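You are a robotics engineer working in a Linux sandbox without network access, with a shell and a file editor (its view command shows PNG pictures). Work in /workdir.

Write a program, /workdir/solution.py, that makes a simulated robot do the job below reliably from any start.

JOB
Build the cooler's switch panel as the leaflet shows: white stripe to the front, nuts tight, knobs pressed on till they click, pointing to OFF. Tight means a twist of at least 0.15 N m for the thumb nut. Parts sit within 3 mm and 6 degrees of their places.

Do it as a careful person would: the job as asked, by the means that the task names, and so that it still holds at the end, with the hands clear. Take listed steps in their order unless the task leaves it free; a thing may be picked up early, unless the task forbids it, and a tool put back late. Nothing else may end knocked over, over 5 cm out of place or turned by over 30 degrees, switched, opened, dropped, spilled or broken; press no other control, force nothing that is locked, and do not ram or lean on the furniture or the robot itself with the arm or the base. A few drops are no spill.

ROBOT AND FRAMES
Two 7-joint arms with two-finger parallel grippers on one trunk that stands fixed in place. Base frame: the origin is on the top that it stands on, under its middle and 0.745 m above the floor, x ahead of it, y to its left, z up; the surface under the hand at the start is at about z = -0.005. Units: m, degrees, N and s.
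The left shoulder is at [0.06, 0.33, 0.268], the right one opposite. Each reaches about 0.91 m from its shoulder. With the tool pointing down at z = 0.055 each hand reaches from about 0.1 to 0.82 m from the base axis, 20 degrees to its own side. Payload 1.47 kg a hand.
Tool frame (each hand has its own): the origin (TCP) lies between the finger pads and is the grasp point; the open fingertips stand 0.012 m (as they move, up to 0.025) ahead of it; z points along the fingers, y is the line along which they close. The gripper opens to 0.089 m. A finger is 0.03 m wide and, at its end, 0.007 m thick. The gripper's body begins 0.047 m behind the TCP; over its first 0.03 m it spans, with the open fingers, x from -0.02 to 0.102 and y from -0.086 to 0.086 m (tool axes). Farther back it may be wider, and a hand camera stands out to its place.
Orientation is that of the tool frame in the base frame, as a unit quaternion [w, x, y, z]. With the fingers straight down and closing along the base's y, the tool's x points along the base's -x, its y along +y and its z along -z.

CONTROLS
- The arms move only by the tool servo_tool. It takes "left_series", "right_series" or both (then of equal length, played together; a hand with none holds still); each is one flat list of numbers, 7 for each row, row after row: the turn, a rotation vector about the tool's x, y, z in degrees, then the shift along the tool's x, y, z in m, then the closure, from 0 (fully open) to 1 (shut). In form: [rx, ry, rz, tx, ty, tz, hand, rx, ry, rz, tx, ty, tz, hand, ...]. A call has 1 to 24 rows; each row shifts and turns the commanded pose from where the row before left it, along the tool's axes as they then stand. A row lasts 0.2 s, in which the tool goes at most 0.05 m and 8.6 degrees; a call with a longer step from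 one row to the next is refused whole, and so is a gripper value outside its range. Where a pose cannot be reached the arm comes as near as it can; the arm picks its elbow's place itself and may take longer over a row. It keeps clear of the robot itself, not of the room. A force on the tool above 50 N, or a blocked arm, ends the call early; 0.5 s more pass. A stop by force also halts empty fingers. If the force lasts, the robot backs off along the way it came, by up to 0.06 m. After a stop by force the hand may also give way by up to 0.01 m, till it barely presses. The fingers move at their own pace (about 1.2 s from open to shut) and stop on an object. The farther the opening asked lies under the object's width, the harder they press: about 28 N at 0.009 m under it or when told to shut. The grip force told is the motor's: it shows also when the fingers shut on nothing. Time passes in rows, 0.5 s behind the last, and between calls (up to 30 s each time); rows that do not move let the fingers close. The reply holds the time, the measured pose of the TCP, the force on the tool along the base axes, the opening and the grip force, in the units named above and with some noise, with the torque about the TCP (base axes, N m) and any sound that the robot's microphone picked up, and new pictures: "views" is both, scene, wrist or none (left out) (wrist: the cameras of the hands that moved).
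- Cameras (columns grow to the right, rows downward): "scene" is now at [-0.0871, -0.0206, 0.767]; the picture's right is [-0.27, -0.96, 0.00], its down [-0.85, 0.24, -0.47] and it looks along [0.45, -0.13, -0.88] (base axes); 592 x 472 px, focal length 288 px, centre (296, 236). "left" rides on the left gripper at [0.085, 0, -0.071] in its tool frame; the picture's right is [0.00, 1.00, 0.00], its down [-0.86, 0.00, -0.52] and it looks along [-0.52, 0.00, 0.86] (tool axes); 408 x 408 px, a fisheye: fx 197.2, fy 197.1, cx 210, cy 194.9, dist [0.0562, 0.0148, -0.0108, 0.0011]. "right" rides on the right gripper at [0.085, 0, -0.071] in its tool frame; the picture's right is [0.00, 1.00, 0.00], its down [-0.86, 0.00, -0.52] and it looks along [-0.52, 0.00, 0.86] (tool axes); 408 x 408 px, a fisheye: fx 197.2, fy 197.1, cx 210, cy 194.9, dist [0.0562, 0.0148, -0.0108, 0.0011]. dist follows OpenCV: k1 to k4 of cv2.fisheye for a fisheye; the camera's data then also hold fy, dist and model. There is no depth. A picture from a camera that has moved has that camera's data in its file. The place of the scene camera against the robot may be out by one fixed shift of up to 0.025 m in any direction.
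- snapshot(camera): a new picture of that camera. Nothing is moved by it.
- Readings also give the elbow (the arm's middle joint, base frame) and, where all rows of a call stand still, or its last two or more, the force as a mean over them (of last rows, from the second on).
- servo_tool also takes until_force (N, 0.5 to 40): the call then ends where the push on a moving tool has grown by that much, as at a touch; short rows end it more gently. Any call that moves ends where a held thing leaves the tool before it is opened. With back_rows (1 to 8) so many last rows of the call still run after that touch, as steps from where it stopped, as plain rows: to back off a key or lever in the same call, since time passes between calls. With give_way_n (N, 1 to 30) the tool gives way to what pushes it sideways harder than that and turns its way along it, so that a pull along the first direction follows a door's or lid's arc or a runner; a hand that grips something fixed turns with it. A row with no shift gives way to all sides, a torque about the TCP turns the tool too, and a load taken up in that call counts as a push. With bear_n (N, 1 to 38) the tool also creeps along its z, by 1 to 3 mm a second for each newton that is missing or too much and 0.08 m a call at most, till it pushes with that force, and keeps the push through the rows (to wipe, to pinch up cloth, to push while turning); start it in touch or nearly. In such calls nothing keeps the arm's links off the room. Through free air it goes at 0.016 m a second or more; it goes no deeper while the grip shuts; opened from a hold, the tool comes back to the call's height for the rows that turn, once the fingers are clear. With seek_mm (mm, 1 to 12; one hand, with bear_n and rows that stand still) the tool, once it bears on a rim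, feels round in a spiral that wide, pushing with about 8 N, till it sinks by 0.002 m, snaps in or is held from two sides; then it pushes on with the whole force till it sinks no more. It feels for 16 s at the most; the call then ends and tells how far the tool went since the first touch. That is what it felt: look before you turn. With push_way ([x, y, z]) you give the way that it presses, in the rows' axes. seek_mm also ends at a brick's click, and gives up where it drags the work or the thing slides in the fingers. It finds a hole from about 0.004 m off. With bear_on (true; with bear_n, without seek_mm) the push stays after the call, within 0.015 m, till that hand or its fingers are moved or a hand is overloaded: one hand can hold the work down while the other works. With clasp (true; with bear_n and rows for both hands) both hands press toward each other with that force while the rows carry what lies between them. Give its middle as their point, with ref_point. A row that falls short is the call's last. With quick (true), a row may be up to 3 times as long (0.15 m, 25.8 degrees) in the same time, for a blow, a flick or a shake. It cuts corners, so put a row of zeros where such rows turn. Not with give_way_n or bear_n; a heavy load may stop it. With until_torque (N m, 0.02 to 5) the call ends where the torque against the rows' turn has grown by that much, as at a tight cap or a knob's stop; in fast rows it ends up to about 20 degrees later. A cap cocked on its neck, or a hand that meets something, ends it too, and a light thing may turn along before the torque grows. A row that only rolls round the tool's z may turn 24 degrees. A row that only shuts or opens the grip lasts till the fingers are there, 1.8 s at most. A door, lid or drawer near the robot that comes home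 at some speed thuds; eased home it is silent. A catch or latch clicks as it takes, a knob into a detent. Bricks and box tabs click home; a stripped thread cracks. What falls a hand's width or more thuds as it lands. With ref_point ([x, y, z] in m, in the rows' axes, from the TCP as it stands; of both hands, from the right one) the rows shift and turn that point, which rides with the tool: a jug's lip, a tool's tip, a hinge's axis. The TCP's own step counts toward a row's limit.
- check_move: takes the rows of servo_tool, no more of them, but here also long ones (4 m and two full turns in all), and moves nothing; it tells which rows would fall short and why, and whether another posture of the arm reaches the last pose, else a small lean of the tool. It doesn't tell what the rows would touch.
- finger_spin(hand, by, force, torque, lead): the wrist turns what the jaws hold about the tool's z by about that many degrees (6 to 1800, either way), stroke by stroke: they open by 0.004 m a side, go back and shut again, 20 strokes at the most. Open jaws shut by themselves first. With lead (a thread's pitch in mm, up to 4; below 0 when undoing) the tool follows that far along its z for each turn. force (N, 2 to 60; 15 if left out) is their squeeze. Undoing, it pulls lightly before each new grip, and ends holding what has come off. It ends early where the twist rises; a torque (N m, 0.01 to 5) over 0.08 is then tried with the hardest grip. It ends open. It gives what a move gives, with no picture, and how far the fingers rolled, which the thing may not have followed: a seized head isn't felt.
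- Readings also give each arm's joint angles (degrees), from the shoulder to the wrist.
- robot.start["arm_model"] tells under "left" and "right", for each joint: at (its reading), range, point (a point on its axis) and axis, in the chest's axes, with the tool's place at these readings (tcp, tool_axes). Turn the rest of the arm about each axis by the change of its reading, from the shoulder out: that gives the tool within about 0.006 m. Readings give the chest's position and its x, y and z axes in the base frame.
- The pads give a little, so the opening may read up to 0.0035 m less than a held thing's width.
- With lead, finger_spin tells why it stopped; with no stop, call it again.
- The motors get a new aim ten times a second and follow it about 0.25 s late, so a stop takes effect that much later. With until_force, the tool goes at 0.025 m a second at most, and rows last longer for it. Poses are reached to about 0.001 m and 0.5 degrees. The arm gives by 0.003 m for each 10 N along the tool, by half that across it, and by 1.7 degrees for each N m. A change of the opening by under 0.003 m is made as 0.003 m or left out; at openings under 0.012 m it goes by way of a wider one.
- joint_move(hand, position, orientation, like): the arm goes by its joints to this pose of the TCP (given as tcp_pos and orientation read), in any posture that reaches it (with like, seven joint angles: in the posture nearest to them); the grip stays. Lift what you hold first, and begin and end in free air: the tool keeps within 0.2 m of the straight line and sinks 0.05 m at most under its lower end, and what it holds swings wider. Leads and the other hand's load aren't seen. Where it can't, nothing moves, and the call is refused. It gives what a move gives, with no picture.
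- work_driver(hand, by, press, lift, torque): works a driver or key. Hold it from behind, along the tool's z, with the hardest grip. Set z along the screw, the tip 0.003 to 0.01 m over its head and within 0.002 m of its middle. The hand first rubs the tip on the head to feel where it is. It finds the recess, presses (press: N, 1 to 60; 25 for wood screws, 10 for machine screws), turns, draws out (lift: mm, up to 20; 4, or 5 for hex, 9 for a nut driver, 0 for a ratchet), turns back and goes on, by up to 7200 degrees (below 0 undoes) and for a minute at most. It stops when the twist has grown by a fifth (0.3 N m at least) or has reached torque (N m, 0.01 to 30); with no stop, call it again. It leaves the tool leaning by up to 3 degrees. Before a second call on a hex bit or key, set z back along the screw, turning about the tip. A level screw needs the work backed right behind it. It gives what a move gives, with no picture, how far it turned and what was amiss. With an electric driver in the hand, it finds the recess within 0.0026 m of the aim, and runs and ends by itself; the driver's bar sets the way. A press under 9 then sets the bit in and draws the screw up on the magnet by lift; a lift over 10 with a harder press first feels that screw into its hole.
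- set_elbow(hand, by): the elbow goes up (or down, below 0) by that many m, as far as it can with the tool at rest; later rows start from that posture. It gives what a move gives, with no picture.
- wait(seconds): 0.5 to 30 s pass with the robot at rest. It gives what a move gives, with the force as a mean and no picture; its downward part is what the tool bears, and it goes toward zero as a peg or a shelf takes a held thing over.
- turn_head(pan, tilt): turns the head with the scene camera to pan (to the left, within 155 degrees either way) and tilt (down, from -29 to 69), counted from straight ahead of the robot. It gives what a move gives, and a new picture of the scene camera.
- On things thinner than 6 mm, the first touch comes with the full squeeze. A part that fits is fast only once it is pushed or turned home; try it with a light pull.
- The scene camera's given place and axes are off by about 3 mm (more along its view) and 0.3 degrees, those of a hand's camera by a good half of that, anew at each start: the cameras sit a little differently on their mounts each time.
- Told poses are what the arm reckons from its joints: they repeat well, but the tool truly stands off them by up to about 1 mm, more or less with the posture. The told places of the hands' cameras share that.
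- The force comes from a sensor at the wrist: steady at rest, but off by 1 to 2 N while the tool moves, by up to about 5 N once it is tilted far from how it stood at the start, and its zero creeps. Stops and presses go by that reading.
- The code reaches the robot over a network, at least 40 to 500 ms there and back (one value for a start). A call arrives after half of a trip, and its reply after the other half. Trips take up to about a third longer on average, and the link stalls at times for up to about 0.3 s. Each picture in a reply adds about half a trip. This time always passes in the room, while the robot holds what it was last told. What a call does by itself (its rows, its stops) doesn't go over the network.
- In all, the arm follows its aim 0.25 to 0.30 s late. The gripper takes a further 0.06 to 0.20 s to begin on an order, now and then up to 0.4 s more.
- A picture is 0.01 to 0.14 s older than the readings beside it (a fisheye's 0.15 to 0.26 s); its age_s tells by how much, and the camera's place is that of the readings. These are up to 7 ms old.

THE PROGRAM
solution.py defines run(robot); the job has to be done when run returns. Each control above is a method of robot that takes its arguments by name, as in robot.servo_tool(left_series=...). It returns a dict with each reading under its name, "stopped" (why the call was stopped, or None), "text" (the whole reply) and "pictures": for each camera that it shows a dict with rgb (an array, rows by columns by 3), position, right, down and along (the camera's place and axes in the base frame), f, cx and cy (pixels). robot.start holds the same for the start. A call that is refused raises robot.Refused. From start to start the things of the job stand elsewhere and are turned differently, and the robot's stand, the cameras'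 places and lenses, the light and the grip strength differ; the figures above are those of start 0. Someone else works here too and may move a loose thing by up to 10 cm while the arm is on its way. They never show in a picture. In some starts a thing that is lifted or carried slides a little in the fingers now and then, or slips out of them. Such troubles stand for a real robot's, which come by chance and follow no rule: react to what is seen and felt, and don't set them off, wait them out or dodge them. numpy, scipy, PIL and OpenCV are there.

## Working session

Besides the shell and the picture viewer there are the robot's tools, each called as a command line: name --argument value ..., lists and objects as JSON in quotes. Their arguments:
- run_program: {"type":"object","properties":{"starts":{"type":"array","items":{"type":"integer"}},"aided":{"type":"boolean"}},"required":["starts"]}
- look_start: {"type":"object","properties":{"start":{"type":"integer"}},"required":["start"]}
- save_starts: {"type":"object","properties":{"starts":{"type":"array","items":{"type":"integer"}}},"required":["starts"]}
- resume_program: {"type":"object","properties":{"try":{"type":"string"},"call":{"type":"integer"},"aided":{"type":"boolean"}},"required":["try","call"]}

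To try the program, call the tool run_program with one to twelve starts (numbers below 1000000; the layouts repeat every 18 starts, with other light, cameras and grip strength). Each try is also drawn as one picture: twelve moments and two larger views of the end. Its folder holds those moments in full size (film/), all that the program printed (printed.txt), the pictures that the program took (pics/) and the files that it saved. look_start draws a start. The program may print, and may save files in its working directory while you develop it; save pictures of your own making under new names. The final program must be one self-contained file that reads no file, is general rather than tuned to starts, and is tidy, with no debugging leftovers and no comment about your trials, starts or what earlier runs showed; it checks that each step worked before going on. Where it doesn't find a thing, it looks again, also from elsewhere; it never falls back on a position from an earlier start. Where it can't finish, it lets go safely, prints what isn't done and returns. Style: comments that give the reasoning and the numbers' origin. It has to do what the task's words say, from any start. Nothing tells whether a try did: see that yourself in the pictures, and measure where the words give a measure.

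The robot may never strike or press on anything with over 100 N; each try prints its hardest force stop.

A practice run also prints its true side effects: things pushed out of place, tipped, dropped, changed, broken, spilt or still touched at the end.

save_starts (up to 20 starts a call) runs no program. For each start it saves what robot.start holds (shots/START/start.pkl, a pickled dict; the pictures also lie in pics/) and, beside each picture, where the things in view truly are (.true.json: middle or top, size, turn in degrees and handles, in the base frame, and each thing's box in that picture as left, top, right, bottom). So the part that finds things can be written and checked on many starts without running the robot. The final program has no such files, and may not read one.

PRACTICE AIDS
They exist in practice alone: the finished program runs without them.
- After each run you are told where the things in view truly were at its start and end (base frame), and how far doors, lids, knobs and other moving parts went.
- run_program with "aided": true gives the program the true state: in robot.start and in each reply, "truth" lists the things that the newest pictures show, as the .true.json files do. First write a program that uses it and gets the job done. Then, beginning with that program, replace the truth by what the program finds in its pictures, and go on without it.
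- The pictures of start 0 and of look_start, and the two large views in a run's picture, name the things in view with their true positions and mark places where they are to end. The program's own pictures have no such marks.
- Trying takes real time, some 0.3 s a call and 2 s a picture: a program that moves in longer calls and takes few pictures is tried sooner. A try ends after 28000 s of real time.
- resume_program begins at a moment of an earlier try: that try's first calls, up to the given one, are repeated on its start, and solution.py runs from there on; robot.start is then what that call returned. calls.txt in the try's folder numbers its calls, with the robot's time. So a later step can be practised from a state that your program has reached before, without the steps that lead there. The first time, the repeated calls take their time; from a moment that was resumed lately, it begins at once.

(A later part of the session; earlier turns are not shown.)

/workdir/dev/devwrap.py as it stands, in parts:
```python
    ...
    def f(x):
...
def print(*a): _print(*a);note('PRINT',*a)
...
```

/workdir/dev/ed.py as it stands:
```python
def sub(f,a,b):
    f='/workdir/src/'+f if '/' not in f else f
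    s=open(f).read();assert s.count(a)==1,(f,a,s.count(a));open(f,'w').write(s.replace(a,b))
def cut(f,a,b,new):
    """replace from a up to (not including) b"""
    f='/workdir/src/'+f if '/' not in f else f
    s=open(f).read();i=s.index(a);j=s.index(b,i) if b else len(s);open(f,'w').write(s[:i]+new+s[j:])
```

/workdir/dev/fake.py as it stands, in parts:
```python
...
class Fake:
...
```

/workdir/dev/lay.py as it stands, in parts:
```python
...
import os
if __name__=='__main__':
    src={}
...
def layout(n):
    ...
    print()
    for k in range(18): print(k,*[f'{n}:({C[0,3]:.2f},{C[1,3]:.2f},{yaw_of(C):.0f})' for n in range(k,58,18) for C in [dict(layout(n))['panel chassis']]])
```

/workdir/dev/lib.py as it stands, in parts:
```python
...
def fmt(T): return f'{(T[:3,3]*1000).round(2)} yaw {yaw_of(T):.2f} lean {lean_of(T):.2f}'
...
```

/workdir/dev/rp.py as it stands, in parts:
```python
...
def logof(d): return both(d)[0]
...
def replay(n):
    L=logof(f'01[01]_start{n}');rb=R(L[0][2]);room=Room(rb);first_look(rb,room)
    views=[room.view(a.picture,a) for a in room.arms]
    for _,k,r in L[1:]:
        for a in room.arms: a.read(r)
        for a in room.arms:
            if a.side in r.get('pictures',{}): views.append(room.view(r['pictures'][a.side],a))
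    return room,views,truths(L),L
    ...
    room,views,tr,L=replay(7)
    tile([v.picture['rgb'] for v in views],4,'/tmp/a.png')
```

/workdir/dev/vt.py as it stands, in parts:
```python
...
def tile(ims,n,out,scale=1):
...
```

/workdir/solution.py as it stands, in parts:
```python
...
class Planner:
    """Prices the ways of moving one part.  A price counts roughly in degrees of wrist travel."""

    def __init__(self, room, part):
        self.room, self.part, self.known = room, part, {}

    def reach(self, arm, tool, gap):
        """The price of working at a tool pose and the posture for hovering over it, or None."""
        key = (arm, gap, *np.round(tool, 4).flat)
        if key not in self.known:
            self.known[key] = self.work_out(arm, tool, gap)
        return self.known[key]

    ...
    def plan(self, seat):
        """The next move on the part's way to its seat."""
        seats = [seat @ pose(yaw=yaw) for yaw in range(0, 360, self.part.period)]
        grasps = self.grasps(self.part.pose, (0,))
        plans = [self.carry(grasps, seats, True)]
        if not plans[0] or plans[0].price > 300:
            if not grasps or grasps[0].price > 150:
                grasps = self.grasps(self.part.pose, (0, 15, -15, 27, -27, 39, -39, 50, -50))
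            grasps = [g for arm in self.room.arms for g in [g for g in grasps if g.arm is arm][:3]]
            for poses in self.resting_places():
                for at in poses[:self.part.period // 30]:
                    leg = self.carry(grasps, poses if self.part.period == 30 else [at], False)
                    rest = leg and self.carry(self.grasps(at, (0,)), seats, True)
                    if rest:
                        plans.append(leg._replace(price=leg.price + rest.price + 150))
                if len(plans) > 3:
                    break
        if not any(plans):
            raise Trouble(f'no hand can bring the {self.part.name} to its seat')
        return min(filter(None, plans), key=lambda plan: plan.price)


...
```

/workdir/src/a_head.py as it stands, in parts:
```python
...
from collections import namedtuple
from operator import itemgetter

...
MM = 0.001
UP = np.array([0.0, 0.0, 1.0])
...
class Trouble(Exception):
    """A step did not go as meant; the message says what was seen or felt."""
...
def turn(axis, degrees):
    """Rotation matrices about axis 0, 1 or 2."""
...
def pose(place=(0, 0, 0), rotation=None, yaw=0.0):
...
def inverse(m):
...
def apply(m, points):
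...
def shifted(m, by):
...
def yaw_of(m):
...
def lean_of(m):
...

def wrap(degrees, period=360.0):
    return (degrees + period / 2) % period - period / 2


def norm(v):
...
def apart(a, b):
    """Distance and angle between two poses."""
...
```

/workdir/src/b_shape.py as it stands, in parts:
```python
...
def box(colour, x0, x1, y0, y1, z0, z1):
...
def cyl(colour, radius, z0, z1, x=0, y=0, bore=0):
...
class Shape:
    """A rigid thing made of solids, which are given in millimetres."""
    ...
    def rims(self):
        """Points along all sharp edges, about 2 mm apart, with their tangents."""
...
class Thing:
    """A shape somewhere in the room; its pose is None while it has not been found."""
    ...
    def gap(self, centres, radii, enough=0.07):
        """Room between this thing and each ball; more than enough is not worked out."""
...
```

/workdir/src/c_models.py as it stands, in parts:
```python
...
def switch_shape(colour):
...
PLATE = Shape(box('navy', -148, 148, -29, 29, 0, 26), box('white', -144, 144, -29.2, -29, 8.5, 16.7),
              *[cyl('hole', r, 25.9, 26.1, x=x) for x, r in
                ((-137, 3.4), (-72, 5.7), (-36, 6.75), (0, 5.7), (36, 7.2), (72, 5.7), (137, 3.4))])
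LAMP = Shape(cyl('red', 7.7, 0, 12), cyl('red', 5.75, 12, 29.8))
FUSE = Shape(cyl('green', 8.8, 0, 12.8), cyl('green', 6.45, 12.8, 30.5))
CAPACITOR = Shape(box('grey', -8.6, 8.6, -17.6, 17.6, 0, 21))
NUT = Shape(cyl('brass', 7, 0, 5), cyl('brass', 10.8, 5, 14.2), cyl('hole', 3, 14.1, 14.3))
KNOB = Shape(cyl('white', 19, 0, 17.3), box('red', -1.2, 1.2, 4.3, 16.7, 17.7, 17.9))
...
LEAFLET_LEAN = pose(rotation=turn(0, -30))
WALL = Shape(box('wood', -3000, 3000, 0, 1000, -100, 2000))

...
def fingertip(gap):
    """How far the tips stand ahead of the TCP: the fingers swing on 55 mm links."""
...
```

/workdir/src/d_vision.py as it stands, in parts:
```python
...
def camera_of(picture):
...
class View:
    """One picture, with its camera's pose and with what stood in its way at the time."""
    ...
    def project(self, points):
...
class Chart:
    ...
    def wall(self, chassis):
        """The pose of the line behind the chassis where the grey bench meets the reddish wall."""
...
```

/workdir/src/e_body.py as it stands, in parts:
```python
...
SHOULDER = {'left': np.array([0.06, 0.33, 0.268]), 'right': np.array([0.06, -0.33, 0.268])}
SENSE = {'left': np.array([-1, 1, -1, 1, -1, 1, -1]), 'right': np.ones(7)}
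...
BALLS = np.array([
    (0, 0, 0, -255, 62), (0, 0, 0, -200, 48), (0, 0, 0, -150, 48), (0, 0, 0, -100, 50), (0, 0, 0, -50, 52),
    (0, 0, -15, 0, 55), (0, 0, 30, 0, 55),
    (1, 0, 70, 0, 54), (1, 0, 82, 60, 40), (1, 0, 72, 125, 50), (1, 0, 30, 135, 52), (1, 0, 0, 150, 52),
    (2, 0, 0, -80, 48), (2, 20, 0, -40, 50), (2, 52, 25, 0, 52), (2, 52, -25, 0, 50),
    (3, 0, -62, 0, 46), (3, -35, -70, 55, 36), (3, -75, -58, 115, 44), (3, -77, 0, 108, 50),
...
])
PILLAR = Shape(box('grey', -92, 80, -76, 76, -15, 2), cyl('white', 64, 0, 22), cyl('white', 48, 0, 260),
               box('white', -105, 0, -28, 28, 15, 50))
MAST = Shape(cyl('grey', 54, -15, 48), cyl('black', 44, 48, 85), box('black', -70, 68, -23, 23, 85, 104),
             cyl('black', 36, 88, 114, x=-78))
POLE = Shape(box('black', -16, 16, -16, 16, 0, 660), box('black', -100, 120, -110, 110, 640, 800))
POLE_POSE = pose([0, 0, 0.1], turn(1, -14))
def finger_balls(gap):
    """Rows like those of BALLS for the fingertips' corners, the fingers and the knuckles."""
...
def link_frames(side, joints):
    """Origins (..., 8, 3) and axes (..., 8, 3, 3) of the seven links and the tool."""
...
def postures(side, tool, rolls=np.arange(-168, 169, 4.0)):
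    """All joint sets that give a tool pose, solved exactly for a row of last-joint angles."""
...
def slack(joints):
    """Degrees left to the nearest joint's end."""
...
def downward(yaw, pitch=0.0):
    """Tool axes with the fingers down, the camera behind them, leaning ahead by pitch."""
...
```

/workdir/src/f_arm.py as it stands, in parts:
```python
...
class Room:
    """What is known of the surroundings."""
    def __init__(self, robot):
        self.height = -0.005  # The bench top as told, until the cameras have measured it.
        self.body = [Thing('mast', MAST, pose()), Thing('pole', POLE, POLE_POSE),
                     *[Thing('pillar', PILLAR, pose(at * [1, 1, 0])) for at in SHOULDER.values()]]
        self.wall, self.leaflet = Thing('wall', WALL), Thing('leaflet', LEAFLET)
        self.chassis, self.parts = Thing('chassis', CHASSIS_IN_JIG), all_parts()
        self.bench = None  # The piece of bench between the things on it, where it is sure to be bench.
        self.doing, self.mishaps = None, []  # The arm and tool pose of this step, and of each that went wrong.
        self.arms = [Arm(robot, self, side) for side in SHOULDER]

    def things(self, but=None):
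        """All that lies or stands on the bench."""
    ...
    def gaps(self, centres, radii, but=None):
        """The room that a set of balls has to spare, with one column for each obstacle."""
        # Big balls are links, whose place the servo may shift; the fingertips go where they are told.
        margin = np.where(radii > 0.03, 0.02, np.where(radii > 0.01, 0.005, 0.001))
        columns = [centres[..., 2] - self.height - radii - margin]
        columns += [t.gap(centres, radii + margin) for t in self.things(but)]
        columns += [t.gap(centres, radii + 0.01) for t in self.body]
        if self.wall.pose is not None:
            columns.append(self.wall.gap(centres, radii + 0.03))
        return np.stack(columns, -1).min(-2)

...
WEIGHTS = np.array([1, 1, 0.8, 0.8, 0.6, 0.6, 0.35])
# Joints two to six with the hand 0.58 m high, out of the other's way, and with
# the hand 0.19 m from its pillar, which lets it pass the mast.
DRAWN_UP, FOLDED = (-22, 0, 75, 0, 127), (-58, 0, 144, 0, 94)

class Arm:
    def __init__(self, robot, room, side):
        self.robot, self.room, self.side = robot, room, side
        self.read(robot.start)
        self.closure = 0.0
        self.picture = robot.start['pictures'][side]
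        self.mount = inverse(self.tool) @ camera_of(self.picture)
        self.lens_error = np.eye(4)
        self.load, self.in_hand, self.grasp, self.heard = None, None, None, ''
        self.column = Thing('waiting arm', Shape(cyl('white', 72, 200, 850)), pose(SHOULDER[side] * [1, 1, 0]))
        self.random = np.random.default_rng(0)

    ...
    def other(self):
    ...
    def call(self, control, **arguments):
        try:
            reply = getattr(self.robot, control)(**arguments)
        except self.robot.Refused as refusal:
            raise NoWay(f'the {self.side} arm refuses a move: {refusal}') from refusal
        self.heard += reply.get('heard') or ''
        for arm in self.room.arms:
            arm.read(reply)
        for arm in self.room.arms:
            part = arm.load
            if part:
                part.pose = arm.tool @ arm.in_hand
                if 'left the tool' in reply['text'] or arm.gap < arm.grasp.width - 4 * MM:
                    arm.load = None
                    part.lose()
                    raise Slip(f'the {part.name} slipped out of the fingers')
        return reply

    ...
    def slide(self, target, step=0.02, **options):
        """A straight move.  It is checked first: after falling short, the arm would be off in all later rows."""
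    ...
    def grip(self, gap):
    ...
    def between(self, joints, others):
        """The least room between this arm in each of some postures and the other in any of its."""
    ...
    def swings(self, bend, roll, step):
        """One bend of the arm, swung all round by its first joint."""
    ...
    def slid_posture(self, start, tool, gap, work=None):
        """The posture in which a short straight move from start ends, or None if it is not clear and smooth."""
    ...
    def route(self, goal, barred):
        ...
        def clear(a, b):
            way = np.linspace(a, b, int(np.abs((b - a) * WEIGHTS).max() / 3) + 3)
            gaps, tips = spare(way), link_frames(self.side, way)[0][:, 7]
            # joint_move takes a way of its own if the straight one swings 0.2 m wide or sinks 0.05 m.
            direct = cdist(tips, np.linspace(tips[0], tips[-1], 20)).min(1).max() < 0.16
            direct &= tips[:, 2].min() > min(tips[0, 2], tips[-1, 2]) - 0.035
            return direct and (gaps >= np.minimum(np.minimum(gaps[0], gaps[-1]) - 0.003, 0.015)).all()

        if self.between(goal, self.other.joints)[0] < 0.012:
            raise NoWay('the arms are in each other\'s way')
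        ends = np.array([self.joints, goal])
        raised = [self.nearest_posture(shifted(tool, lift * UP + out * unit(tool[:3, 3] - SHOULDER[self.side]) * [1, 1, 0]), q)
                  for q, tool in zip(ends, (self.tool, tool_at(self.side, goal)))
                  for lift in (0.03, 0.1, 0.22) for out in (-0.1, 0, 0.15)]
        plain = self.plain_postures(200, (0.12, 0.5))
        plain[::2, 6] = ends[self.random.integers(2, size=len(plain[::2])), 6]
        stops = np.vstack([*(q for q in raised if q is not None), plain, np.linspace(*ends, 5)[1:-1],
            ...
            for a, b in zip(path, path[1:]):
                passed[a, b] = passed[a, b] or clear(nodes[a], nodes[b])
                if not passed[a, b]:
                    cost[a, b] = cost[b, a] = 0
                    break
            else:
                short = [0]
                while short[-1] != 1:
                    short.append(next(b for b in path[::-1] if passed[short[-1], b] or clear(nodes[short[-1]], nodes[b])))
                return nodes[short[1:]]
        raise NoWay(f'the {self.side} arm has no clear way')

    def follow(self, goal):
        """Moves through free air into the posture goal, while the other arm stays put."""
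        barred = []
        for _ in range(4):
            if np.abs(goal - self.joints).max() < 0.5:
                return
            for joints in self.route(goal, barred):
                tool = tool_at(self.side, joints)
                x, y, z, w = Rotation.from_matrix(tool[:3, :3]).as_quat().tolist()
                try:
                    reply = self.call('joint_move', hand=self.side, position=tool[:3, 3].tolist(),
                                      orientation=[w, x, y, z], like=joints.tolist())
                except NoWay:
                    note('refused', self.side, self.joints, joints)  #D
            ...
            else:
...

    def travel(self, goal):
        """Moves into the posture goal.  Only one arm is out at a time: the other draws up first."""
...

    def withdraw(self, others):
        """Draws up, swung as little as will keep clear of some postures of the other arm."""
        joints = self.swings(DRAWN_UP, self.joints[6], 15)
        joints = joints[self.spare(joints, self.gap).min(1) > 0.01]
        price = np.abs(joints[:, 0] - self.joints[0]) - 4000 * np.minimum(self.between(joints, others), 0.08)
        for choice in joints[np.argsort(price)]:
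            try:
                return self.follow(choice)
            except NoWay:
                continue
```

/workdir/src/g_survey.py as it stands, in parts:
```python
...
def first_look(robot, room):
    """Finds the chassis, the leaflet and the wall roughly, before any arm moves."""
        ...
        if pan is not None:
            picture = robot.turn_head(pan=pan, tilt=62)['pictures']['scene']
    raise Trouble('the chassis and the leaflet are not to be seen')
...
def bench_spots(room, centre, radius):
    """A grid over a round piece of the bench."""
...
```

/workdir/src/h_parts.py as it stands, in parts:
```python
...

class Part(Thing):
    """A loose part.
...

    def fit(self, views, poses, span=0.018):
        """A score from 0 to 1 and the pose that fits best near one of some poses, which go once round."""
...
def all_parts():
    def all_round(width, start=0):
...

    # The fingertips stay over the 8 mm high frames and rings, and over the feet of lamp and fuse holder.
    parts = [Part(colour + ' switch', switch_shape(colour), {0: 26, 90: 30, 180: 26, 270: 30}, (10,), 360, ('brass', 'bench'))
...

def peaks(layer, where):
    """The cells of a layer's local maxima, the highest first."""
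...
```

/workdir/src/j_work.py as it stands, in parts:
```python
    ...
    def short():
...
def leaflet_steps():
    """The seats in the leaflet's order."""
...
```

```bash
cd /workdir && cp -r src /tmp/src_013 && python - <<'E'
import sys;sys.path.insert(0,'dev')
from ed import *
sub('c_models.py',"WALL = Shape(box('wood', -3000, 3000, 0, 1000, -100, 2000))",
"""# The wall carries a shelf on brackets.  Room is left for them all along it.
WALL = Shape(*[box('wood', -3000, 3000, -depth, 1000, height, 2000) for depth, height in ((0, -100), (90, 580), (160, 650), (240, 735))])""")
sub('f_arm.py',"""        columns += [t.gap(centres, radii + 0.01) for t in self.body]
""","""        # The robot's own guard halts a hand about 20 mm from a pillar and 8 mm from the pole.
        columns += [t.gap(centres, radii + (0.022 if t.shape is PILLAR else 0.01)) for t in self.body]
""")
sub('f_arm.py',"""# Joints two to six with the hand 0.58 m high, out of the other's way, and with
# the hand 0.19 m from its pillar, which lets it pass the mast.
DRAWN_UP, FOLDED = (-22, 0, 75, 0, 127), (-58, 0, 144, 0, 94)""","""# Joints two to six of a waiting arm: the hand 0.58 m high, out of the other's way; the
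# whole arm under the shelf; the hand 0.19 m from its pillar, which lets it pass the mast.
DRAWN_UP, DUCKED, FOLDED = (-22, 0, 75, 0, 127), (-25, 0, 130, 0, 75), (-58, 0, 144, 0, 94)""")
sub('f_arm.py',"cyl('white', 72, 200, 850)","cyl('white', 84, 200, 850)")
sub('f_arm.py',"""            gaps, tips = spare(way), link_frames(self.side, way)[0][:, 7]
""","""            gaps, (tips, axes) = spare(way), (links[:, 7] for links in link_frames(self.side, way))
""")
sub('f_arm.py',"""            return direct and (gaps""","""            # It refuses to tip a load by 35 degrees on the way.
            leans = np.degrees(np.arccos(np.clip(-axes[:, 2, 2], -1, 1)))
            direct &= not self.load or leans.max() < max(leans[0], leans[-1]) + 20
            return direct and (gaps""")
sub('f_arm.py',"""        if self.between(goal, self.other.joints)[0] < 0.012:""","""        if self.between(goal, self.other.joints)[0] < 0.015:""")
sub('f_arm.py',"""                    short.append(next(b for b in path[::-1] if passed[short[-1], b] or clear(nodes[short[-1]], nodes[b])))""",
"""                    a = short[-1]
                    short.append(next(b for b in path[::-1] if passed[a, b] or cost[a, b] and clear(nodes[a], nodes[b])))""")
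cut('f_arm.py',"    def withdraw(self, others):",None,'''    def withdraw(self, others):
        """Goes to wait, swung as little as will keep clear of some postures of the other arm."""
        joints = np.concatenate([self.swings(bend, self.joints[6], 15) for bend in (DRAWN_UP, DUCKED, FOLDED)])
        joints = joints[self.spare(joints, self.gap).min(1) > 0.005]
        price = np.abs(joints[:, 0] - self.joints[0]) + joints[:, 3] - 4000 * np.minimum(self.between(joints, others), 0.08)
        for choice in joints[np.argsort(price)[:8]]:
            with suppress(NoWay):
                return self.follow(choice, 6)


''')
sub('f_arm.py',"    def follow(self, goal):","    def follow(self, goal, tolerance=0.5):")
sub('f_arm.py',"np.abs(goal - self.joints).max() < 0.5:","np.abs(goal - self.joints).max() < tolerance:")
sub('a_head.py',"from operator import","from contextlib import suppress\nfrom operator import")

cut('h_parts.py',"class Part(Thing):","    def fit(self","""# tool is the tool's pose in the part's frame, and width is the part's width between the fingers.
Hold = namedtuple('Hold', 'price tool width')


class Part(Thing):
    \"\"\"A loose part; its measures are in mm.

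    widths maps each yaw of the hand against the part to the part's width there.
    tips are the heights of the fingertips over its foot, the best first, and offsets places along it.
    period is the turn after which it fits its seat again, and mark tells its front from its back.
    falls are the turns, about its own axis and then about a level one, after which it can lie still.
    \"\"\"

    def __init__(self, name, shape, widths, tips, period, falls, mark=None, offsets=(0,)):
        super().__init__(name, shape)
        self.widths, self.tips, self.period, self.mark, self.offsets = widths, tips, period, mark, offsets
        self.falls = [turn(0, tilt) @ turn(2, yaw) for yaw, tilt in falls]
        self.round = shape.round[0]
        self.seated, self.dropped, self.last_seen = False, False, None

    def lose(self):
        self.last_seen, self.pose = self.middle, None

    def lying(self, spot, rotation):
        \"\"\"The pose in which the part, turned so, rests with its middle over a spot.\"\"\"
        under = [*(rotation @ self.shape.middle)[:2], (self.shape.rims()[0] @ rotation[2]).min()]
        return pose(spot - under, rotation)

    def holds(self, pitches):
        \"\"\"The ways to hold the part as it lies.\"\"\"
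        tips = self.tips if upright(self.pose) else (2.5,)
        floor = apply(self.pose, self.shape.rims()[0])[:, 2].min()
        waist = (self.tips[0] * MM + self.shape.high[2]) / 2
        for pitch, (yaw, width), tip, offset in itertools.product(pitches, self.widths.items(), tips, self.offsets):
            x, y, z = self.pose[:3, :3] @ turn(2, yaw)[:, 1]
            axes = downward(np.degrees(np.arctan2(-x, y)), pitch)
            # A leaning finger, 30 mm wide, dips one corner.  That corner is drawn in towards the
            # part's middle, so that the finger's edge crosses the middle at most 3 mm higher.
            edge = axes[:, 0] * np.copysign(MM, axes[2, 0])
            corner = min(15, 3 * MM / (edge[2] + 1e-12))
            middle = [*apply(self.pose, [offset * MM, 0, waist])[:2], floor + tip * MM + corner * edge[2]]
            tool = inverse(self.pose) @ pose(middle + (15 - corner) * edge - fingertip(width * MM) * axes[:, 2], axes)
            if abs(z) < 0.1 and (self.shape.distance(apply(tool, HAND[:, 1:4] * MM)) > HAND[:, 4] * MM).all():
                yield Hold(3 * abs(pitch) + 30 * tips.index(tip) + 2 * abs(offset), tool, width * MM)

""")
cut('h_parts.py',"    # The fingertips stay over the 8 mm","def peaks","""    sides, over = [(0, 90), (90, 90), (270, 90)], [(0, 180)]
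    # The fingertips stay over the 8 mm high frames and rings, and over the feet of lamp and fuse holder.
    # A switch on its back is propped up by its terminals; lamp and fuse holder lie on their feet's rims.
    parts = [Part(colour + ' switch', switch_shape(colour), {0: 26, 90: 30, 180: 26, 270: 30}, (10,), 360,
                  sides + [(180, 117)], ('brass', 'bench')) for colour in ('yellow', 'black', 'blue')]
    parts += [Part('fuse holder', FUSE, all_round(13), (15.5,), 30, [(0, 93)]),
              Part('pilot lamp', LAMP, all_round(12), (15,), 30, [(0, 93)]),
              Part('capacitor', CAPACITOR, {0: 36, 90: 18, 180: 36, 270: 18}, (12,), 180, sides[:2]),
              Part('face plate', PLATE, {0: 58, 180: 58}, (9, 14), 360, [], ('white', 'navy'), (0, 30, -30, 60, -60))]
    parts += [Part('thumb nut', NUT, all_round(22), (4,), 30, [(0, 90)] + over) for _ in range(2)]
    # A knob has twelve flats.  Taken by its corners it would turn in the fingers.
    return parts + [Part('pointer knob', KNOB, all_round(38, 15), (3.5, 8), 360, [(15, 90)] + over, ('red', 'white'))
                    for _ in range(3)]


""")
sub('a_head.py',"def wrap(","def upright(m):\n    return lean_of(m) < 20\n\n\ndef wrap(")
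sub('e_body.py',"PILLAR = Shape(","HAND = BALLS[BALLS[:, 0] == 7]\nPILLAR = Shape(")
E
cat > src/i_plan.py <<'E'


# ----------------------------------------------------------------------------
# Planning: which hand takes a part, how, and whether it has to be set down on the way
# ----------------------------------------------------------------------------

# A hand at a part whose pose is at.  Its joints are those of the hand hovering over it.
Grasp = namedtuple('Grasp', 'price arm hold at opening joints')
Plan = namedtuple('Plan', 'price start end final')
LET_GO = 8 * MM  # How far the fingers open past a part to release it.


def hover_over(room, tool, way=UP):
    """The pose along a way from tool at which a held part clears the 55 mm studs."""
    return shifted(tool, max(room.height + 0.12 - tool[2, 3], 0.06) * way / way[2])


def way_in(tool):
    """The line on which a hand comes to a part: along the fingers, but no flatter than 45 degrees."""
    x, y, z = -tool[:3, 2]
    return np.array([x, y, max(z, np.hypot(x, y))])


def cheapest(options):
    return min(filter(None, options), key=first, default=None)


class Planner:
    """Prices the ways of moving one part.  A price counts roughly in degrees of wrist travel."""

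    def __init__(self, room, part):
        self.room, self.part, self.known = room, part, {}

    def reach(self, arm, tool, gap, way):
        """The price of working at a tool pose and the posture for hovering over it, or None."""
        key = (arm, gap, *np.round([*way, *tool.flat], 4))
        if key not in self.known:
            self.known[key] = self.work_out(arm, tool, hover_over(self.room, tool, way), gap)
        return self.known[key]

    def work_out(self, arm, tool, hover, gap):
        joints = postures(arm.side, tool)
        if not len(joints):
            return None
        balls = np.concatenate([HAND, finger_balls(gap)])
        centres = np.array([apply(m, balls[:, 1:4] * MM) for m in np.linspace(tool, hover, 5)])
        gaps = self.room.gaps(centres, balls[:, 4] * MM, self.part).min(0)
        if gaps.min() < 0:
            return None
        fixed = 4000 * np.clip(0.01 - gaps[1:], 0, None).sum()
        for mishap in self.room.mishaps:
            distance, angle = apart(mishap.at @ mishap.hold.tool, tool)
            fixed += (mishap.arm is arm and distance < 0.03) * (30 + 120 * (angle < 10))
        # Behind the mast is hard to get to.
        x, y, _ = hover[:3, 3] - SHOULDER[arm.side]
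        fixed += 100 * (np.degrees(np.arctan2(y, x)) * SENSE[arm.side][0] > 115)
        # Plain postures are best: the arm in one plane and off its joints' ends.
        price = np.abs(joints) @ [0, 0, 0.6, 0, 1, 0, 0.1] + 4 * np.clip(25 - slack(joints), 0, None)
        price += 100 * (joints[:, 5] < 10)
        for batch in np.array_split(np.argsort(price), len(joints) // 24 + 1):
            spare = arm.spare(joints[batch], gap, self.part)
            prices = fixed + price[batch] + 1500 * np.clip(0.02 - spare[:, -7:], 0, None).sum(1)
            for k in [k for k in np.argsort(prices) if spare[k].min() >= 0][:3]:
                high = arm.slid_posture(joints[batch[k]], hover, gap, self.part)
                if high is not None:
                    return prices[k], high
        return None

    def start(self, arm, hold, at):
        """The grasp that takes the part from a pose, or None."""
        tool = at @ hold.tool
        for extra, opening in ((0, hold.width + 2 * LET_GO), (40, hold.width + LET_GO)):
            found = self.reach(arm, tool, opening, way_in(tool))
            if found:
                return Grasp(hold.price + extra + found[0], arm, hold, at, opening, found[1])
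        return None

    def end(self, arm, hold, at):
        """The grasp that leaves the part at a pose, or None."""
        found = self.reach(arm, at @ hold.tool, hold.width + LET_GO, UP)
        return found and Grasp(found[0], arm, hold, at, hold.width + LET_GO, found[1])

    def starts(self, at, pitches):
        """The few best grasps of each arm for taking the part from a pose."""
        found = [filter(None, (self.start(arm, hold, at) for hold in self.part.holds(pitches))) for arm in self.room.arms]
        return [grasp for grasps in found for grasp in sorted(grasps, key=first)[:3]]

    @staticmethod
    def join(start, end, final=False):
        return start and end and Plan(start.price + end.price + 0.2 * norm((end.joints - start.joints) * WEIGHTS), start, end, final)

    def resting_places(self, rotation):
        """Lists of poses, turned all round, at free spots of the bench; first those that suit both arms."""
        room, rim = self.room, self.part.shape.rims()[0][::4]
        spots = bench_spots(room, room.chassis.middle, 0.5)
        spots = spots[room.bench.find_simplex(spots[:, :2]) >= 0] * [1, 1, 0] + room.height * UP
        obstacles = room.body + room.things(self.part)
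        free = np.min([thing.gap(spots + 0.01 * UP, 0, 0.2) for thing in obstacles], 0)
        stretch = [np.abs(norm((spots - at)[:, :2]) - 0.42) for at in SHOULDER.values()]
        price = np.max(stretch, 0) + np.min(stretch, 0) - 4 * np.minimum(free, 0.1)
        for _ in range(8):
            spot = spots[price.argmin()]
            price[norm(spots - spot) < 0.1] += 1
            poses = [self.part.lying(spot, turn(2, yaw) @ rotation) for yaw in range(0, 360, 30)]
            yield [at for at in poses if min(thing.gap(apply(at, rim), 0).min() for thing in obstacles) > 0.025]

    def put_by(self, start, rotation):
        """The plan that leaves the part, turned so, anywhere on the bench; as low as the fingers allow."""
        def plans():
            for poses in self.resting_places(rotation):
                for at in poses[:1]:
                    low = apply(at @ start.hold.tool, finger_balls(start.hold.width)[:, 1:4] * MM)[:, 2].min()
                    poses = [shifted(at, max(self.room.height + 2 * MM - low, 0) * UP) for at in poses]
                yield cheapest(self.join(start, self.end(start.arm, start.hold, at)) for at in poses)

        return cheapest(itertools.islice(filter(None, plans()), 2))

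    def to_feet(self, at):
        """The plan that tips a fallen part up by about a quarter turn: the hand leans one way, then the other.

        It can lean by 65 degrees with its camera on top, and by 35 with its camera underneath.
        """
        angle = 90 if lean_of(at) > 150 else min(lean_of(at), 100)
        plans = []
        for pitch, sense in ((35, 1), (30, 1), (35 - angle, -1), (30 - angle, -1)):
            for start in self.starts(at, [pitch]):
                tipped = at @ start.hold.tool @ pose(rotation=turn(1, sense * angle)) @ inverse(start.hold.tool)
                if lean_of(tipped) < lean_of(at) - 80:
                    plans.append((start.price, start, tipped[:3, :3]))
        return next(filter(None, (self.put_by(start, rotation) for _, start, rotation in sorted(plans, key=first))), None)

    def to_seat(self, ends, at):
        """The cheapest plan from a pose to one of some grasps, which are sorted by price."""
        best = None
        for end in ends:
            if best and end.price + end.hold.price > best.price:
                break
            best = cheapest([best, self.join(self.start(end.arm, end.hold, at), end, True)])
        return best

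    def plan(self, seat, pitches):
        """The next move on the part's way to its seat."""
        part, onward = self.part, self.to_feet
        if upright(part.pose):
            seats = [seat @ pose(yaw=yaw) for yaw in range(0, 360, part.period)]
            ends = filter(None, itertools.starmap(self.end, itertools.product(self.room.arms, part.holds(pitches), seats)))
            # At the seat an awkward hold counts twice.
            onward = partial(self.to_seat, sorted((end._replace(price=end.price + end.hold.price) for end in ends), key=first))
        plans = [onward(part.pose)]
        if not plans[0] or plans[0].final and plans[0].price > 300:
            starts = self.starts(part.pose, [0])
            if not starts or cheapest(starts).price > 150:
                starts = self.starts(part.pose, [0, 15, -15, 27, -27, 37, -39, -50])
            for poses in self.resting_places(part.pose[:3, :3]):
                alike = part.period == 30 and upright(part.pose)
                for group in [poses] if alike else zip(poses):
                    leg = cheapest(self.join(s, self.end(s.arm, s.hold, at)) for s in starts for at in group)
                    rest = leg and onward(leg.end.at)
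                    if rest:
                        plans.append(leg._replace(price=leg.price + rest.price + 150))
                if len(plans) > 3:
                    break
        if not any(plans):
            raise Trouble(f'no hand can bring the {part.name} to its seat')
        return cheapest(plans)
E
sed -i 's/^from operator import/from functools import partial\nfrom operator import/' src/a_head.py
cat > dev/t12.py <<'E'
from fake import *
import lib,sys
from lay import layout
from multiprocessing import Pool
lib.note=lambda *a:None
V='-v' in sys.argv
def setup(n):
    rb=Fake(n);room=Room(rb);tr=layout(n);d=dict(tr)
    room.chassis.pose=d['panel chassis'];room.height=room.chassis.pose[2,3]
    try:
        first_look(rb,room);C=room.chassis.pose;room.chassis.pose=d['panel chassis'];s=(room.chassis.pose-C)[:3,3]
        room.wall.pose=shifted(room.wall.pose,s);room.leaflet.pose=shifted(room.leaflet.pose,s)
    except AttributeError:
        o=setup([m for m in range(n%18,58,18) if apart(dict(layout(m))['panel chassis'],d['panel chassis'])[0]>0.05][0])[1]
        M=d['panel chassis']@inverse(o.chassis.pose);room.wall.pose=M@o.wall.pose;room.leaflet.pose=M@o.leaflet.pose
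    for a in room.arms: a.slide(shifted(a.tool,max(0.35-a.tool[2,3],0.001)*UP),0.04)
    for p in room.parts: p.pose=tr.pop([k for k,_ in tr].index(p.name))[1]
    room.bench=Delaunay([t.pose[:2,3] for t in room.body+room.things()]);return rb,room
def tag(pl):
    g=pl.start;a=g.arm;f=lambda g:(lambda T:(f'p{-np.degrees(np.arcsin(T[2,0])):.0f}' if lean_of(T)<179 else ''))(g.at@g.hold.tool)
    return f'{a.side[0].upper()}{pl.price:.0f}'+f(g)+'f'*int(abs(g.joints[4])>90)+'F'*int(abs(pl.end.joints[4])>90)
def bring(n,room,p,seat,nm):
    s=nm[:3]+':'
    for k in range(6):
        t=time.time()
        try: pl=Planner(room,p).plan(seat,(0,) if 'nut' in p.name else (0,15,-15,27,-27))
        except Trouble as e: s+='FAIL';break
        g=pl.start;a=g.arm;s+=tag(pl)+(f'({time.time()-t:.0f}s)' if time.time()-t>4 else '')
        old=p.pose
        try:
            doing=g;a.grip(g.opening);a.travel(g.joints);a.grip(g.hold.width);a.load,a.in_hand,a.grasp=p,inverse(g.hold.tool),g;doing=pl.end;a.travel(doing.joints);a.load=None;p.pose=doing.at
            if not pl.final: p.pose=p.lying(p.middle*[1,1,0]+room.height*UP,turn(2,yaw_of(p.pose)) if upright(p.pose) else p.pose[:3,:3])
        except NoWay as e:
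            q=doing.joints;s+='!'+('2' if a.load else '1');V and print(n,nm,e,a.joints.round(),q.round(),a.other.joints.round(),a.between(q,a.other.joints).round(3),a.spare(np.array([a.joints,q]),a.gap)[:,-7:].min(1).round(3));a.load=None;p.pose=old;room.mishaps.append(doing);continue
        if pl.final:break
        s+='>'
    return s
def one(n):
    rb,room=setup(n);out=[];t0=time.time()
    for p,st in zip(room.parts,leaflet_steps()):
        seat=room.chassis.pose@pose(st.place);s=bring(n,room,p,seat,st.name);p.pose=seat
        if any(c in s[4:] for c in '!pfF(') or s.count('>')>1: out.append(s)
        else: out.append('>' if '>' in s else '.')
    print(n,f'{time.time()-t0:.0f}s m{rb.moves}',' '.join(out),flush=True)
STANDS=[0,54,1,55,2,3,4,22,5,6,24,7,8,44,9,27,10,11,29,12,30,13,31,14,15,51,16,34,17,35]
if __name__=='__main__':
    with Pool(2) as P: P.map(one,[int(a) for a in sys.argv[1:] if a!='-v'] or STANDS,1)
E
sed -i 's/arm.grasp.width/arm.grasp.hold.width/' src/f_arm.py; cd dev; time python t12.py -v 19 26 25 28
```

```text
19 12s m33 yel:L293p15 bla:L324p15 blu:L238p15 fus:L261p15 pil:L266p15 cap:L476p27 fac:R192p-27 . . poi:R145p-15 . .
26 18s m46 yel:L202p15 bla:R463p15>L194p15 . fus:FAIL . . . . thu:R396F poi:R316p15>L45 poi:R291p27 poi:R279p27
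28 13s m31 . . . fus:L205p-15 . . . . . poi:R131p-15 . .
25 black switch the arms are in each other's way [-157.  -22.    0.   75.    0.  127.  149.] [  69.   49.   52.   87.  -17.   96. -145.] [ 62. -58.   0. 144.   0.  94.  20.] [-0.004] [0.058 0.006]
25 black switch the arms are in each other's way [144.  21.  -8. 112. -23.  76. -33.] [66. 31.  7. 96.  5. 90. 12.] [ 47. -58.   0. 144.   0.  94.  20.] [-0.01] [0.025 0.053]
25 black switch the arms are in each other's way [144.  21.  -8. 112. -23.  76. -33.] [ 62.  24.   3. 106.  19.  81.  27.] [ 47. -58.   0. 144.   0.  94.  20.] [0.007] [0.025 0.056]
25 27s m53 . bla:R540p-39!1R616p37!2R681p37!2R733p-39>L119 . . pil:FAIL . . . . . . .
real	0m44.373s
user	1m17.716s
sys	0m0.262s
```

```bash
cd /workdir/dev && python - <<'E'
from ed import *
sub('f_arm.py',"""        price = np.abs(joints[:, 0] - self.joints[0]) + joints[:, 3] - 4000 * np.minimum(self.between(joints, others), 0.08)
""","""        price = np.abs(joints[:, 0] - self.joints[0]) + joints[:, 3]
        price -= 4000 * np.minimum(self.between(joints, others[-1]), 0.08) + 2000 * self.between(joints, others).clip(0, 0.08)
""")
from t12 import *
for n,i in ((26,3),(25,4),(25,1),(19,5)):
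    rb,room=setup(n);p=room.parts[i];print(n,p.name,fmt(p.pose),[(t.name,round(t.gap(p.middle[None],0)[0],3)) for t in room.body+room.things(p) if t.gap(p.middle[None],0)[0]<0.1],[round(norm((p.middle-s)[:2]),3) for s in SHOULDER.values()])
    for g in Planner(room,p).starts(p.pose,[0,15,-15,27,-27,37,-39,-50,-60]): print('   ',g.arm.side,round(g.price),round(-np.degrees(np.arcsin((g.at@g.hold.tool)[2,0]))),g.joints.round())
E
```

```text
26 fuse holder [  26. -238.   -5.] yaw -65.00 lean 0.00 [('pillar', np.float64(0.018))] [np.float64(0.569), np.float64(0.098)]
25 pilot lamp [ 47. 226.  -9.] yaw 18.00 lean 0.00 [('pillar', np.float64(0.028))] [np.float64(0.105), np.float64(0.556)]
25 black switch [-108.   22.   -9.] yaw 180.00 lean 0.00 [('mast', np.float64(0.055))] [np.float64(0.354), np.float64(0.386)]
    right 237 -39 [  69.   49.   52.   87.  -17.   96. -145.]
    right 305 -39 [147.  23. -11. 110. -22.  78. 147.]
    right 310 37 [144.  21.  -8. 112. -23.  76. -33.]
    right 237 -39 [  69.   49.   52.   87.  -17.   96. -145.]
    right 305 -39 [147.  23. -11. 110. -22.  78. 147.]
    right 310 37 [144.  21.  -8. 112. -23.  76. -33.]
19 capacitor [ 84. 443.   0.] yaw 104.00 lean 0.00 [('pillar', np.float64(0.038)), ('chassis', np.float64(0.088)), ('yellow switch', np.float64(0.077))] [np.float64(0.116), np.float64(0.773)]
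```

```bash
cd /workdir/dev && python - <<'E'
from ed import *
sub('i_plan.py',"""        found = [filter(None, (self.start(arm, hold, at) for hold in self.part.holds(pitches))) for arm in self.room.arms]
        return [grasp for grasps in found for grasp in sorted(grasps, key=first)[:3]]""","""        found = [[self.start(arm, hold, at) for hold in self.part.holds(pitches)] for arm in self.room.arms]
        return [grasp for grasps in found for grasp in sorted(filter(None, grasps), key=first)[:3]]""")
sub('e_body.py',"""PILLAR = Shape(box('grey', -92, 80, -76, 76, -15, 2), cyl('white', 64, 0, 22), cyl('white', 48, 0, 260),
               box('white', -105, 0, -28, 28, 15, 50))""","""PILLAR = Shape(cyl('white', 64, 0, 22), cyl('white', 48, 0, 260), box('white', -105, 0, -28, 28, 15, 50))
FOOTPLATE = Shape(box('grey', -92, 80, -76, 76, -15, 2))""")
sub('f_arm.py',"*[Thing('pillar', PILLAR, pose(at * [1, 1, 0])) for at in SHOULDER.values()]]","*[Thing('pillar', shape, pose(at * [1, 1, 0])) for shape in (FOOTPLATE, PILLAR) for at in SHOULDER.values()]]")
sub('f_arm.py',"radii + (0.022 if t.shape is PILLAR else 0.01))","radii + {PILLAR: 0.022, FOOTPLATE: 0.003}.get(t.shape, 0.01))")
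sub('f_arm.py',"""        self.body = [Thing('mast', MAST, pose()), Thing('pole', POLE, POLE_POSE),
                     *[Thing('pillar', shape, pose(at * [1, 1, 0])) for shape in (FOOTPLATE, PILLAR) for at in SHOULDER.values()]]""","""        self.body = [Thing('pillar', shape, pose(at * [1, 1, 0])) for shape in (FOOTPLATE, PILLAR) for at in SHOULDER.values()]
        self.body += [Thing('mast', MAST, pose()), Thing('pole', POLE, POLE_POSE)]""")
E
time python t12.py -v
```

```text
< truncated: earlier output is in /tmp/bash_jobs.1000/464e584b0e8e/stdout >
umb nut the arms are in each other's way [ -3.  12.  -0. 122.   0.  46.  -4.] [-21.  -6.  20. 142.   3.  43. -20.] [63. 40. -0. 79.  0. 61. 20.] [-0.019] [0.061 0.063]
0 thumb nut the arms are in each other's way [ -3.  12.  -0. 122.   0.  46.  -4.] [ -3.  -5.   2. 142.   0.  43. 132.] [63. 40. -0. 79.  0. 61. 20.] [-0.027] [0.061 0.063]
0 pointer knob the arms are in each other's way [-19.  -5.   4. 143.   0.  42.  90.] [ 30. -31.  -0. 164.  -0.  47.  88.] [63. 40. -0. 79.  0. 61. 20.] [-0.062] [0.063 0.053]
0 pointer knob the arms are in each other's way [-19.  -5.   4. 143.   0.  42.  90.] [-19.  -5.   4. 143.   0.  42. -90.] [63. 40. -0. 79.  0. 61. 20.] [0.014] [0.063 0.063]
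0 pointer knob the arms are in each other's way [-19.  -5.   4. 143.   0.  42.  60.] [ 27. -31.   4. 164.   2.  47.  56.] [63. 40. -0. 79.  0. 61. 20.] [-0.062] [0.063 0.053]
0 pointer knob the arms are in each other's way [-19.  -5.   4. 143.   0.  42.  60.] [ -19.   -5.    4.  143.    0.   42. -120.] [63. 40. -0. 79.  0. 61. 20.] [-0.007] [0.063 0.063]
0 pointer knob the arms are in each other's way [-19.  -5.   4. 143.   0.  42.  30.] [ 30. -31.  -0. 164.  -0.  47.  28.] [63. 40. -0. 79.  0. 61. 20.] [-0.062] [0.063 0.053]
0 pointer knob the arms are in each other's way [-19.  -5.   4. 143.   0.  42. -60.] [ 27. -31.   4. 164.   2.  47. -64.] [63. 40. -0. 79.  0. 61. 20.] [-0.062] [0.063 0.053]
0 pointer knob the arms are in each other's way [-28.  12.   4. 122.  -1.  46.  55.] [ 15. -23.   2. 159.   1.  45.  44.] [63. 40. -0. 79.  0. 61. 20.] [-0.084] [0.061 0.057]
0 pointer knob the arms are in each other's way [-23.  12.  -1. 122.   0.  46.  84.] [ 19. -23.  -3. 159.  -2.  45.  76.] [63. 40. -0. 79.  0. 61. 20.] [-0.084] [0.061 0.057]
0 pointer knob the arms are in each other's way [-23.  12.  -1. 122.   0.  46. -96.] [  19.  -23.   -3.  159.   -2.   45. -104.] [63. 40. -0. 79.  0. 61. 20.] [-0.084] [0.061 0.057]
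0 pointer knob the arms are in each other's way [ -28.   12.    4.  122.   -1.   46. -125.] [  15.  -23.    2.  159.    1.   45. -136.] [63. 40. -0. 79.  0. 61. 20.] [-0.084] [0.061 0.057]
0 pointer knob the arms are in each other's way [-23.  12.  -1. 122.   0.  46.  24.] [ 19. -24.  -3. 158.  -2.  46.  16.] [63. 40. -0. 79.  0. 61. 20.] [-0.08] [0.061 0.057]
0 pointer knob the arms are in each other's way [-28.  12.   4. 122.  -1.  46. -65.] [ 15. -23.   2. 159.   1.  45. -76.] [63. 40. -0. 79.  0. 61. 20.] [-0.084] [0.061 0.057]
0 pointer knob the arms are in each other's way [-14.  43.  -3.  74.   3.  63.   4.] [  5. -14.   2. 151.   1.  43.  64.] [63. 40. -0. 79.  0. 61. 20.] [-0.039] [0.044 0.061]
0 pointer knob the arms are in each other's way [-18.  43.   2.  74.  -1.  63. -24.] [ 19. -15. -13. 151.  -5.  44.  38.] [63. 40. -0. 79.  0. 61. 20.] [-0.039] [0.044 0.06 ]
0 pointer knob the arms are in each other's way [-14.  43.  -3.  74.   3.  63. -56.] [  5. -14.   2. 151.   1.  43.   4.] [63. 40. -0. 79.  0. 61. 20.] [-0.039] [0.044 0.061]
0 pointer knob the arms are in each other's way [-11.  43.  -8.  74.   6.  63. 152.] [  19.  -15.  -13.  151.   -5.   44. -142.] [63. 40. -0. 79.  0. 61. 20.] [-0.039] [0.043 0.06 ]
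0 pointer knob the arms are in each other's way [ -14.   43.   -3.   74.    3.   63. -116.] [  5. -15.   2. 151.   1.  44. -56.] [63. 40. -0. 79.  0. 61. 20.] [-0.036] [0.044 0.06 ]
0 pointer knob the arms are in each other's way [-18.  43.   2.  74.  -1.  63.  36.] [ 19. -15. -13. 151.  -5.  44.  98.] [63. 40. -0. 79.  0. 61. 20.] [-0.039] [0.044 0.06 ]
0 532s m38 . bla:R88!1L117 blu:L50!1L87 . . cap:R114!1R153!1L159!1L204!1R294p15!1L308p-15!1 . thu:R106!1R140!1R170!1R202!1R233!1R267!1 thu:R35!2R70!2R104!2R139!2R172!2R203!2 poi:R96!2R126!1R150!2R193!1R224!2R260!2 poi:R69!2R101!2R135!2R175!2R240!2R266!2 poi:R46!2R81!2R129!2R189!2R236!2R232!2
24 14s m36 . . . . . . . . . poi:L238p15 poi:L157p-15 poi:R226p15
8 18s m54 yel:L192p15 bla:R427p15>L176p15 . fus:FAIL . . . . thu:R397F poi:R317p15>L45 poi:R291p27 poi:R280p27
Still running in the background as job /tmp/bash_jobs.1000/464e584b0e8e (pid 6766).
```

```bash
kill -- -$(cat /tmp/bash_jobs.1000/464e584b0e8e/pid); cd /workdir/dev && grep -m3 "^0 " /tmp/bash_jobs.1000/464e584b0e8e/stdout | cut -c1-220; grep -E "^[0-9]+ [0-9]+s" /tmp/bash_jobs.1000/464e584b0e8e/stdout | cut -c1-200
```

```text
0 black switch the arms are in each other's way [-64. -22.   0.  75.   0. 127. 142.] [ 72.  -8.   2. 146.   0.  42. -17.] [ 61.  62.  -0.  41.   0.  77. -72.] [-0.052] [0.058 0.042]
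0 blue switch the left arm has no clear way [ 60.  40.   5.  79.  -4.  61. -68.] [ 95.   8.  -5. 128.   1.  45.  52.] [ 71. -22.   0.  75.   0. 127. 142.] [0.09] [0.046 0.05 ]
0 capacitor the arms are in each other's way [ 86. -22.   0.  75.   0. 127. 142.] [ 67.  26.   2. 101.  -1.  53.  56.] [67. 33. -3. 90.  2. 57. 20.] [-0.062] [0.058 0.056]
54 28s m39 . . . . . cap:L289p-15>L52 . . . poi:R155p-15 . .
1 15s m41 yel:L293p15 > blu:L238p15 fus:L262p15 pil:L266p15 cap:L478p27 fac:R192p-27 . . poi:R145p-15 . .
55 17s m37 . . blu:R232p15 . . cap:R339p15>L45 . . . . . poi:L177p-15
2 18s m36 . bla:L256p15 . . . . . . . . . .
3 13s m39 . . . . . . . . . . . .
4 48s m35 . . . fus:R97!1R132!1L144 . . . . . . . .
22 15s m33 . . . . . . . . . . . poi:L146p-15
5 300s m38 . bla:R101!1R133!1R186!1R279p15!1L298p15!1R311p15!1 . . . . . thu:R112!2R145!2R176!2R207!2R238!2R270!2 thu:R94!2R127!2R159!2R191!2R222!2R255!2 poi:R120!2R182!2L252p-27 . .
6 63s m26 . . . . . . . thu:L55!1L86!1L119!1L152!1L183!1L215!1 thu:L100!1R108 . . poi:L206p15!1L243p15!1R260p15
0 532s m38 . bla:R88!1L117 blu:L50!1L87 . . cap:R114!1R153!1L159!1L204!1R294p15!1L308p-15!1 . thu:R106!1R140!1R170!1R202!1R233!1R267!1 thu:R35!2R70!2R104!2R139!2R172!2R203!2 poi:R96!2R126!1R150!2R193!
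24 14s m36 . . . . . . . . . poi:L238p15 poi:L157p-15 poi:R226p15
8 18s m54 yel:L192p15 bla:R427p15>L176p15 . fus:FAIL . . . . thu:R397F poi:R317p15>L45 poi:R291p27 poi:R280p27
44 15s m31 . bla:L383p27 . . . . . . . . . .
```

```bash
cd /workdir/dev && ls ../runs/014_start22/pics | grep png | tr '\n' ' '; python - <<'E'
from t12 import *
from rp import logof
ims=[]
for n in (22,28):
    rb,room=setup(n);L=logof(f'014_start{n}');print(n,fmt(inverse(room.wall.pose)@room.chassis.pose),[apply(inverse(room.wall.pose),s).round(2) for s in SHOULDER.values()])
    for c,k,r in L:
        p=r.get('pictures',{}).get('scene')
        if p is not None and c=='turn_head' and k['tilt']<45:
            v=View(p,camera_of(p),None);im=np.ascontiguousarray(p['rgb']);print(k,end=' ')
            cnt=0
            for x in np.arange(-0.8,1.21,0.2):
                P=apply(room.wall.pose,[[x,0,0.58],[x,0,0.76],[x,-0.24,0.76]])
                if (apply(inverse(v.camera),P)[:,2]>0.05).all():
                    uv=v.project(P).astype(int);cv2.polylines(im,[uv],False,(255,0,255),1);cv2.putText(im,f'{x:.1f}',tuple(uv[0]),0,0.4,(255,255,0),1);cnt+=(0<uv[0,0]<592)*(x>0)
            if cnt>1: ims.append(im)
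tile(ims[:6],2,'/tmp/a.png')
E
```

```text
000_left.png 000_right.png 000_scene.png 001_scene.png 002_scene.png 003_scene.png 22 [   0. -460.    0.] yaw -1.01 lean 0.00 [array([-0.31, -0.67,  0.28]), array([ 0.35, -0.69,  0.28])]
{'pan': -70.0, 'tilt': 8} {'pan': 0.0, 'tilt': 8} {'pan': 70.0, 'tilt': 8} 28 [   0. -450.    0.] yaw -1.00 lean 0.00 [array([ 0.14, -0.71,  0.27]), array([ 0.63, -0.27,  0.27])]
{'pan': -115.0, 'tilt': 8} {'pan': -45.0, 'tilt': 8} {'pan': 25.0, 'tilt': 8} 
```

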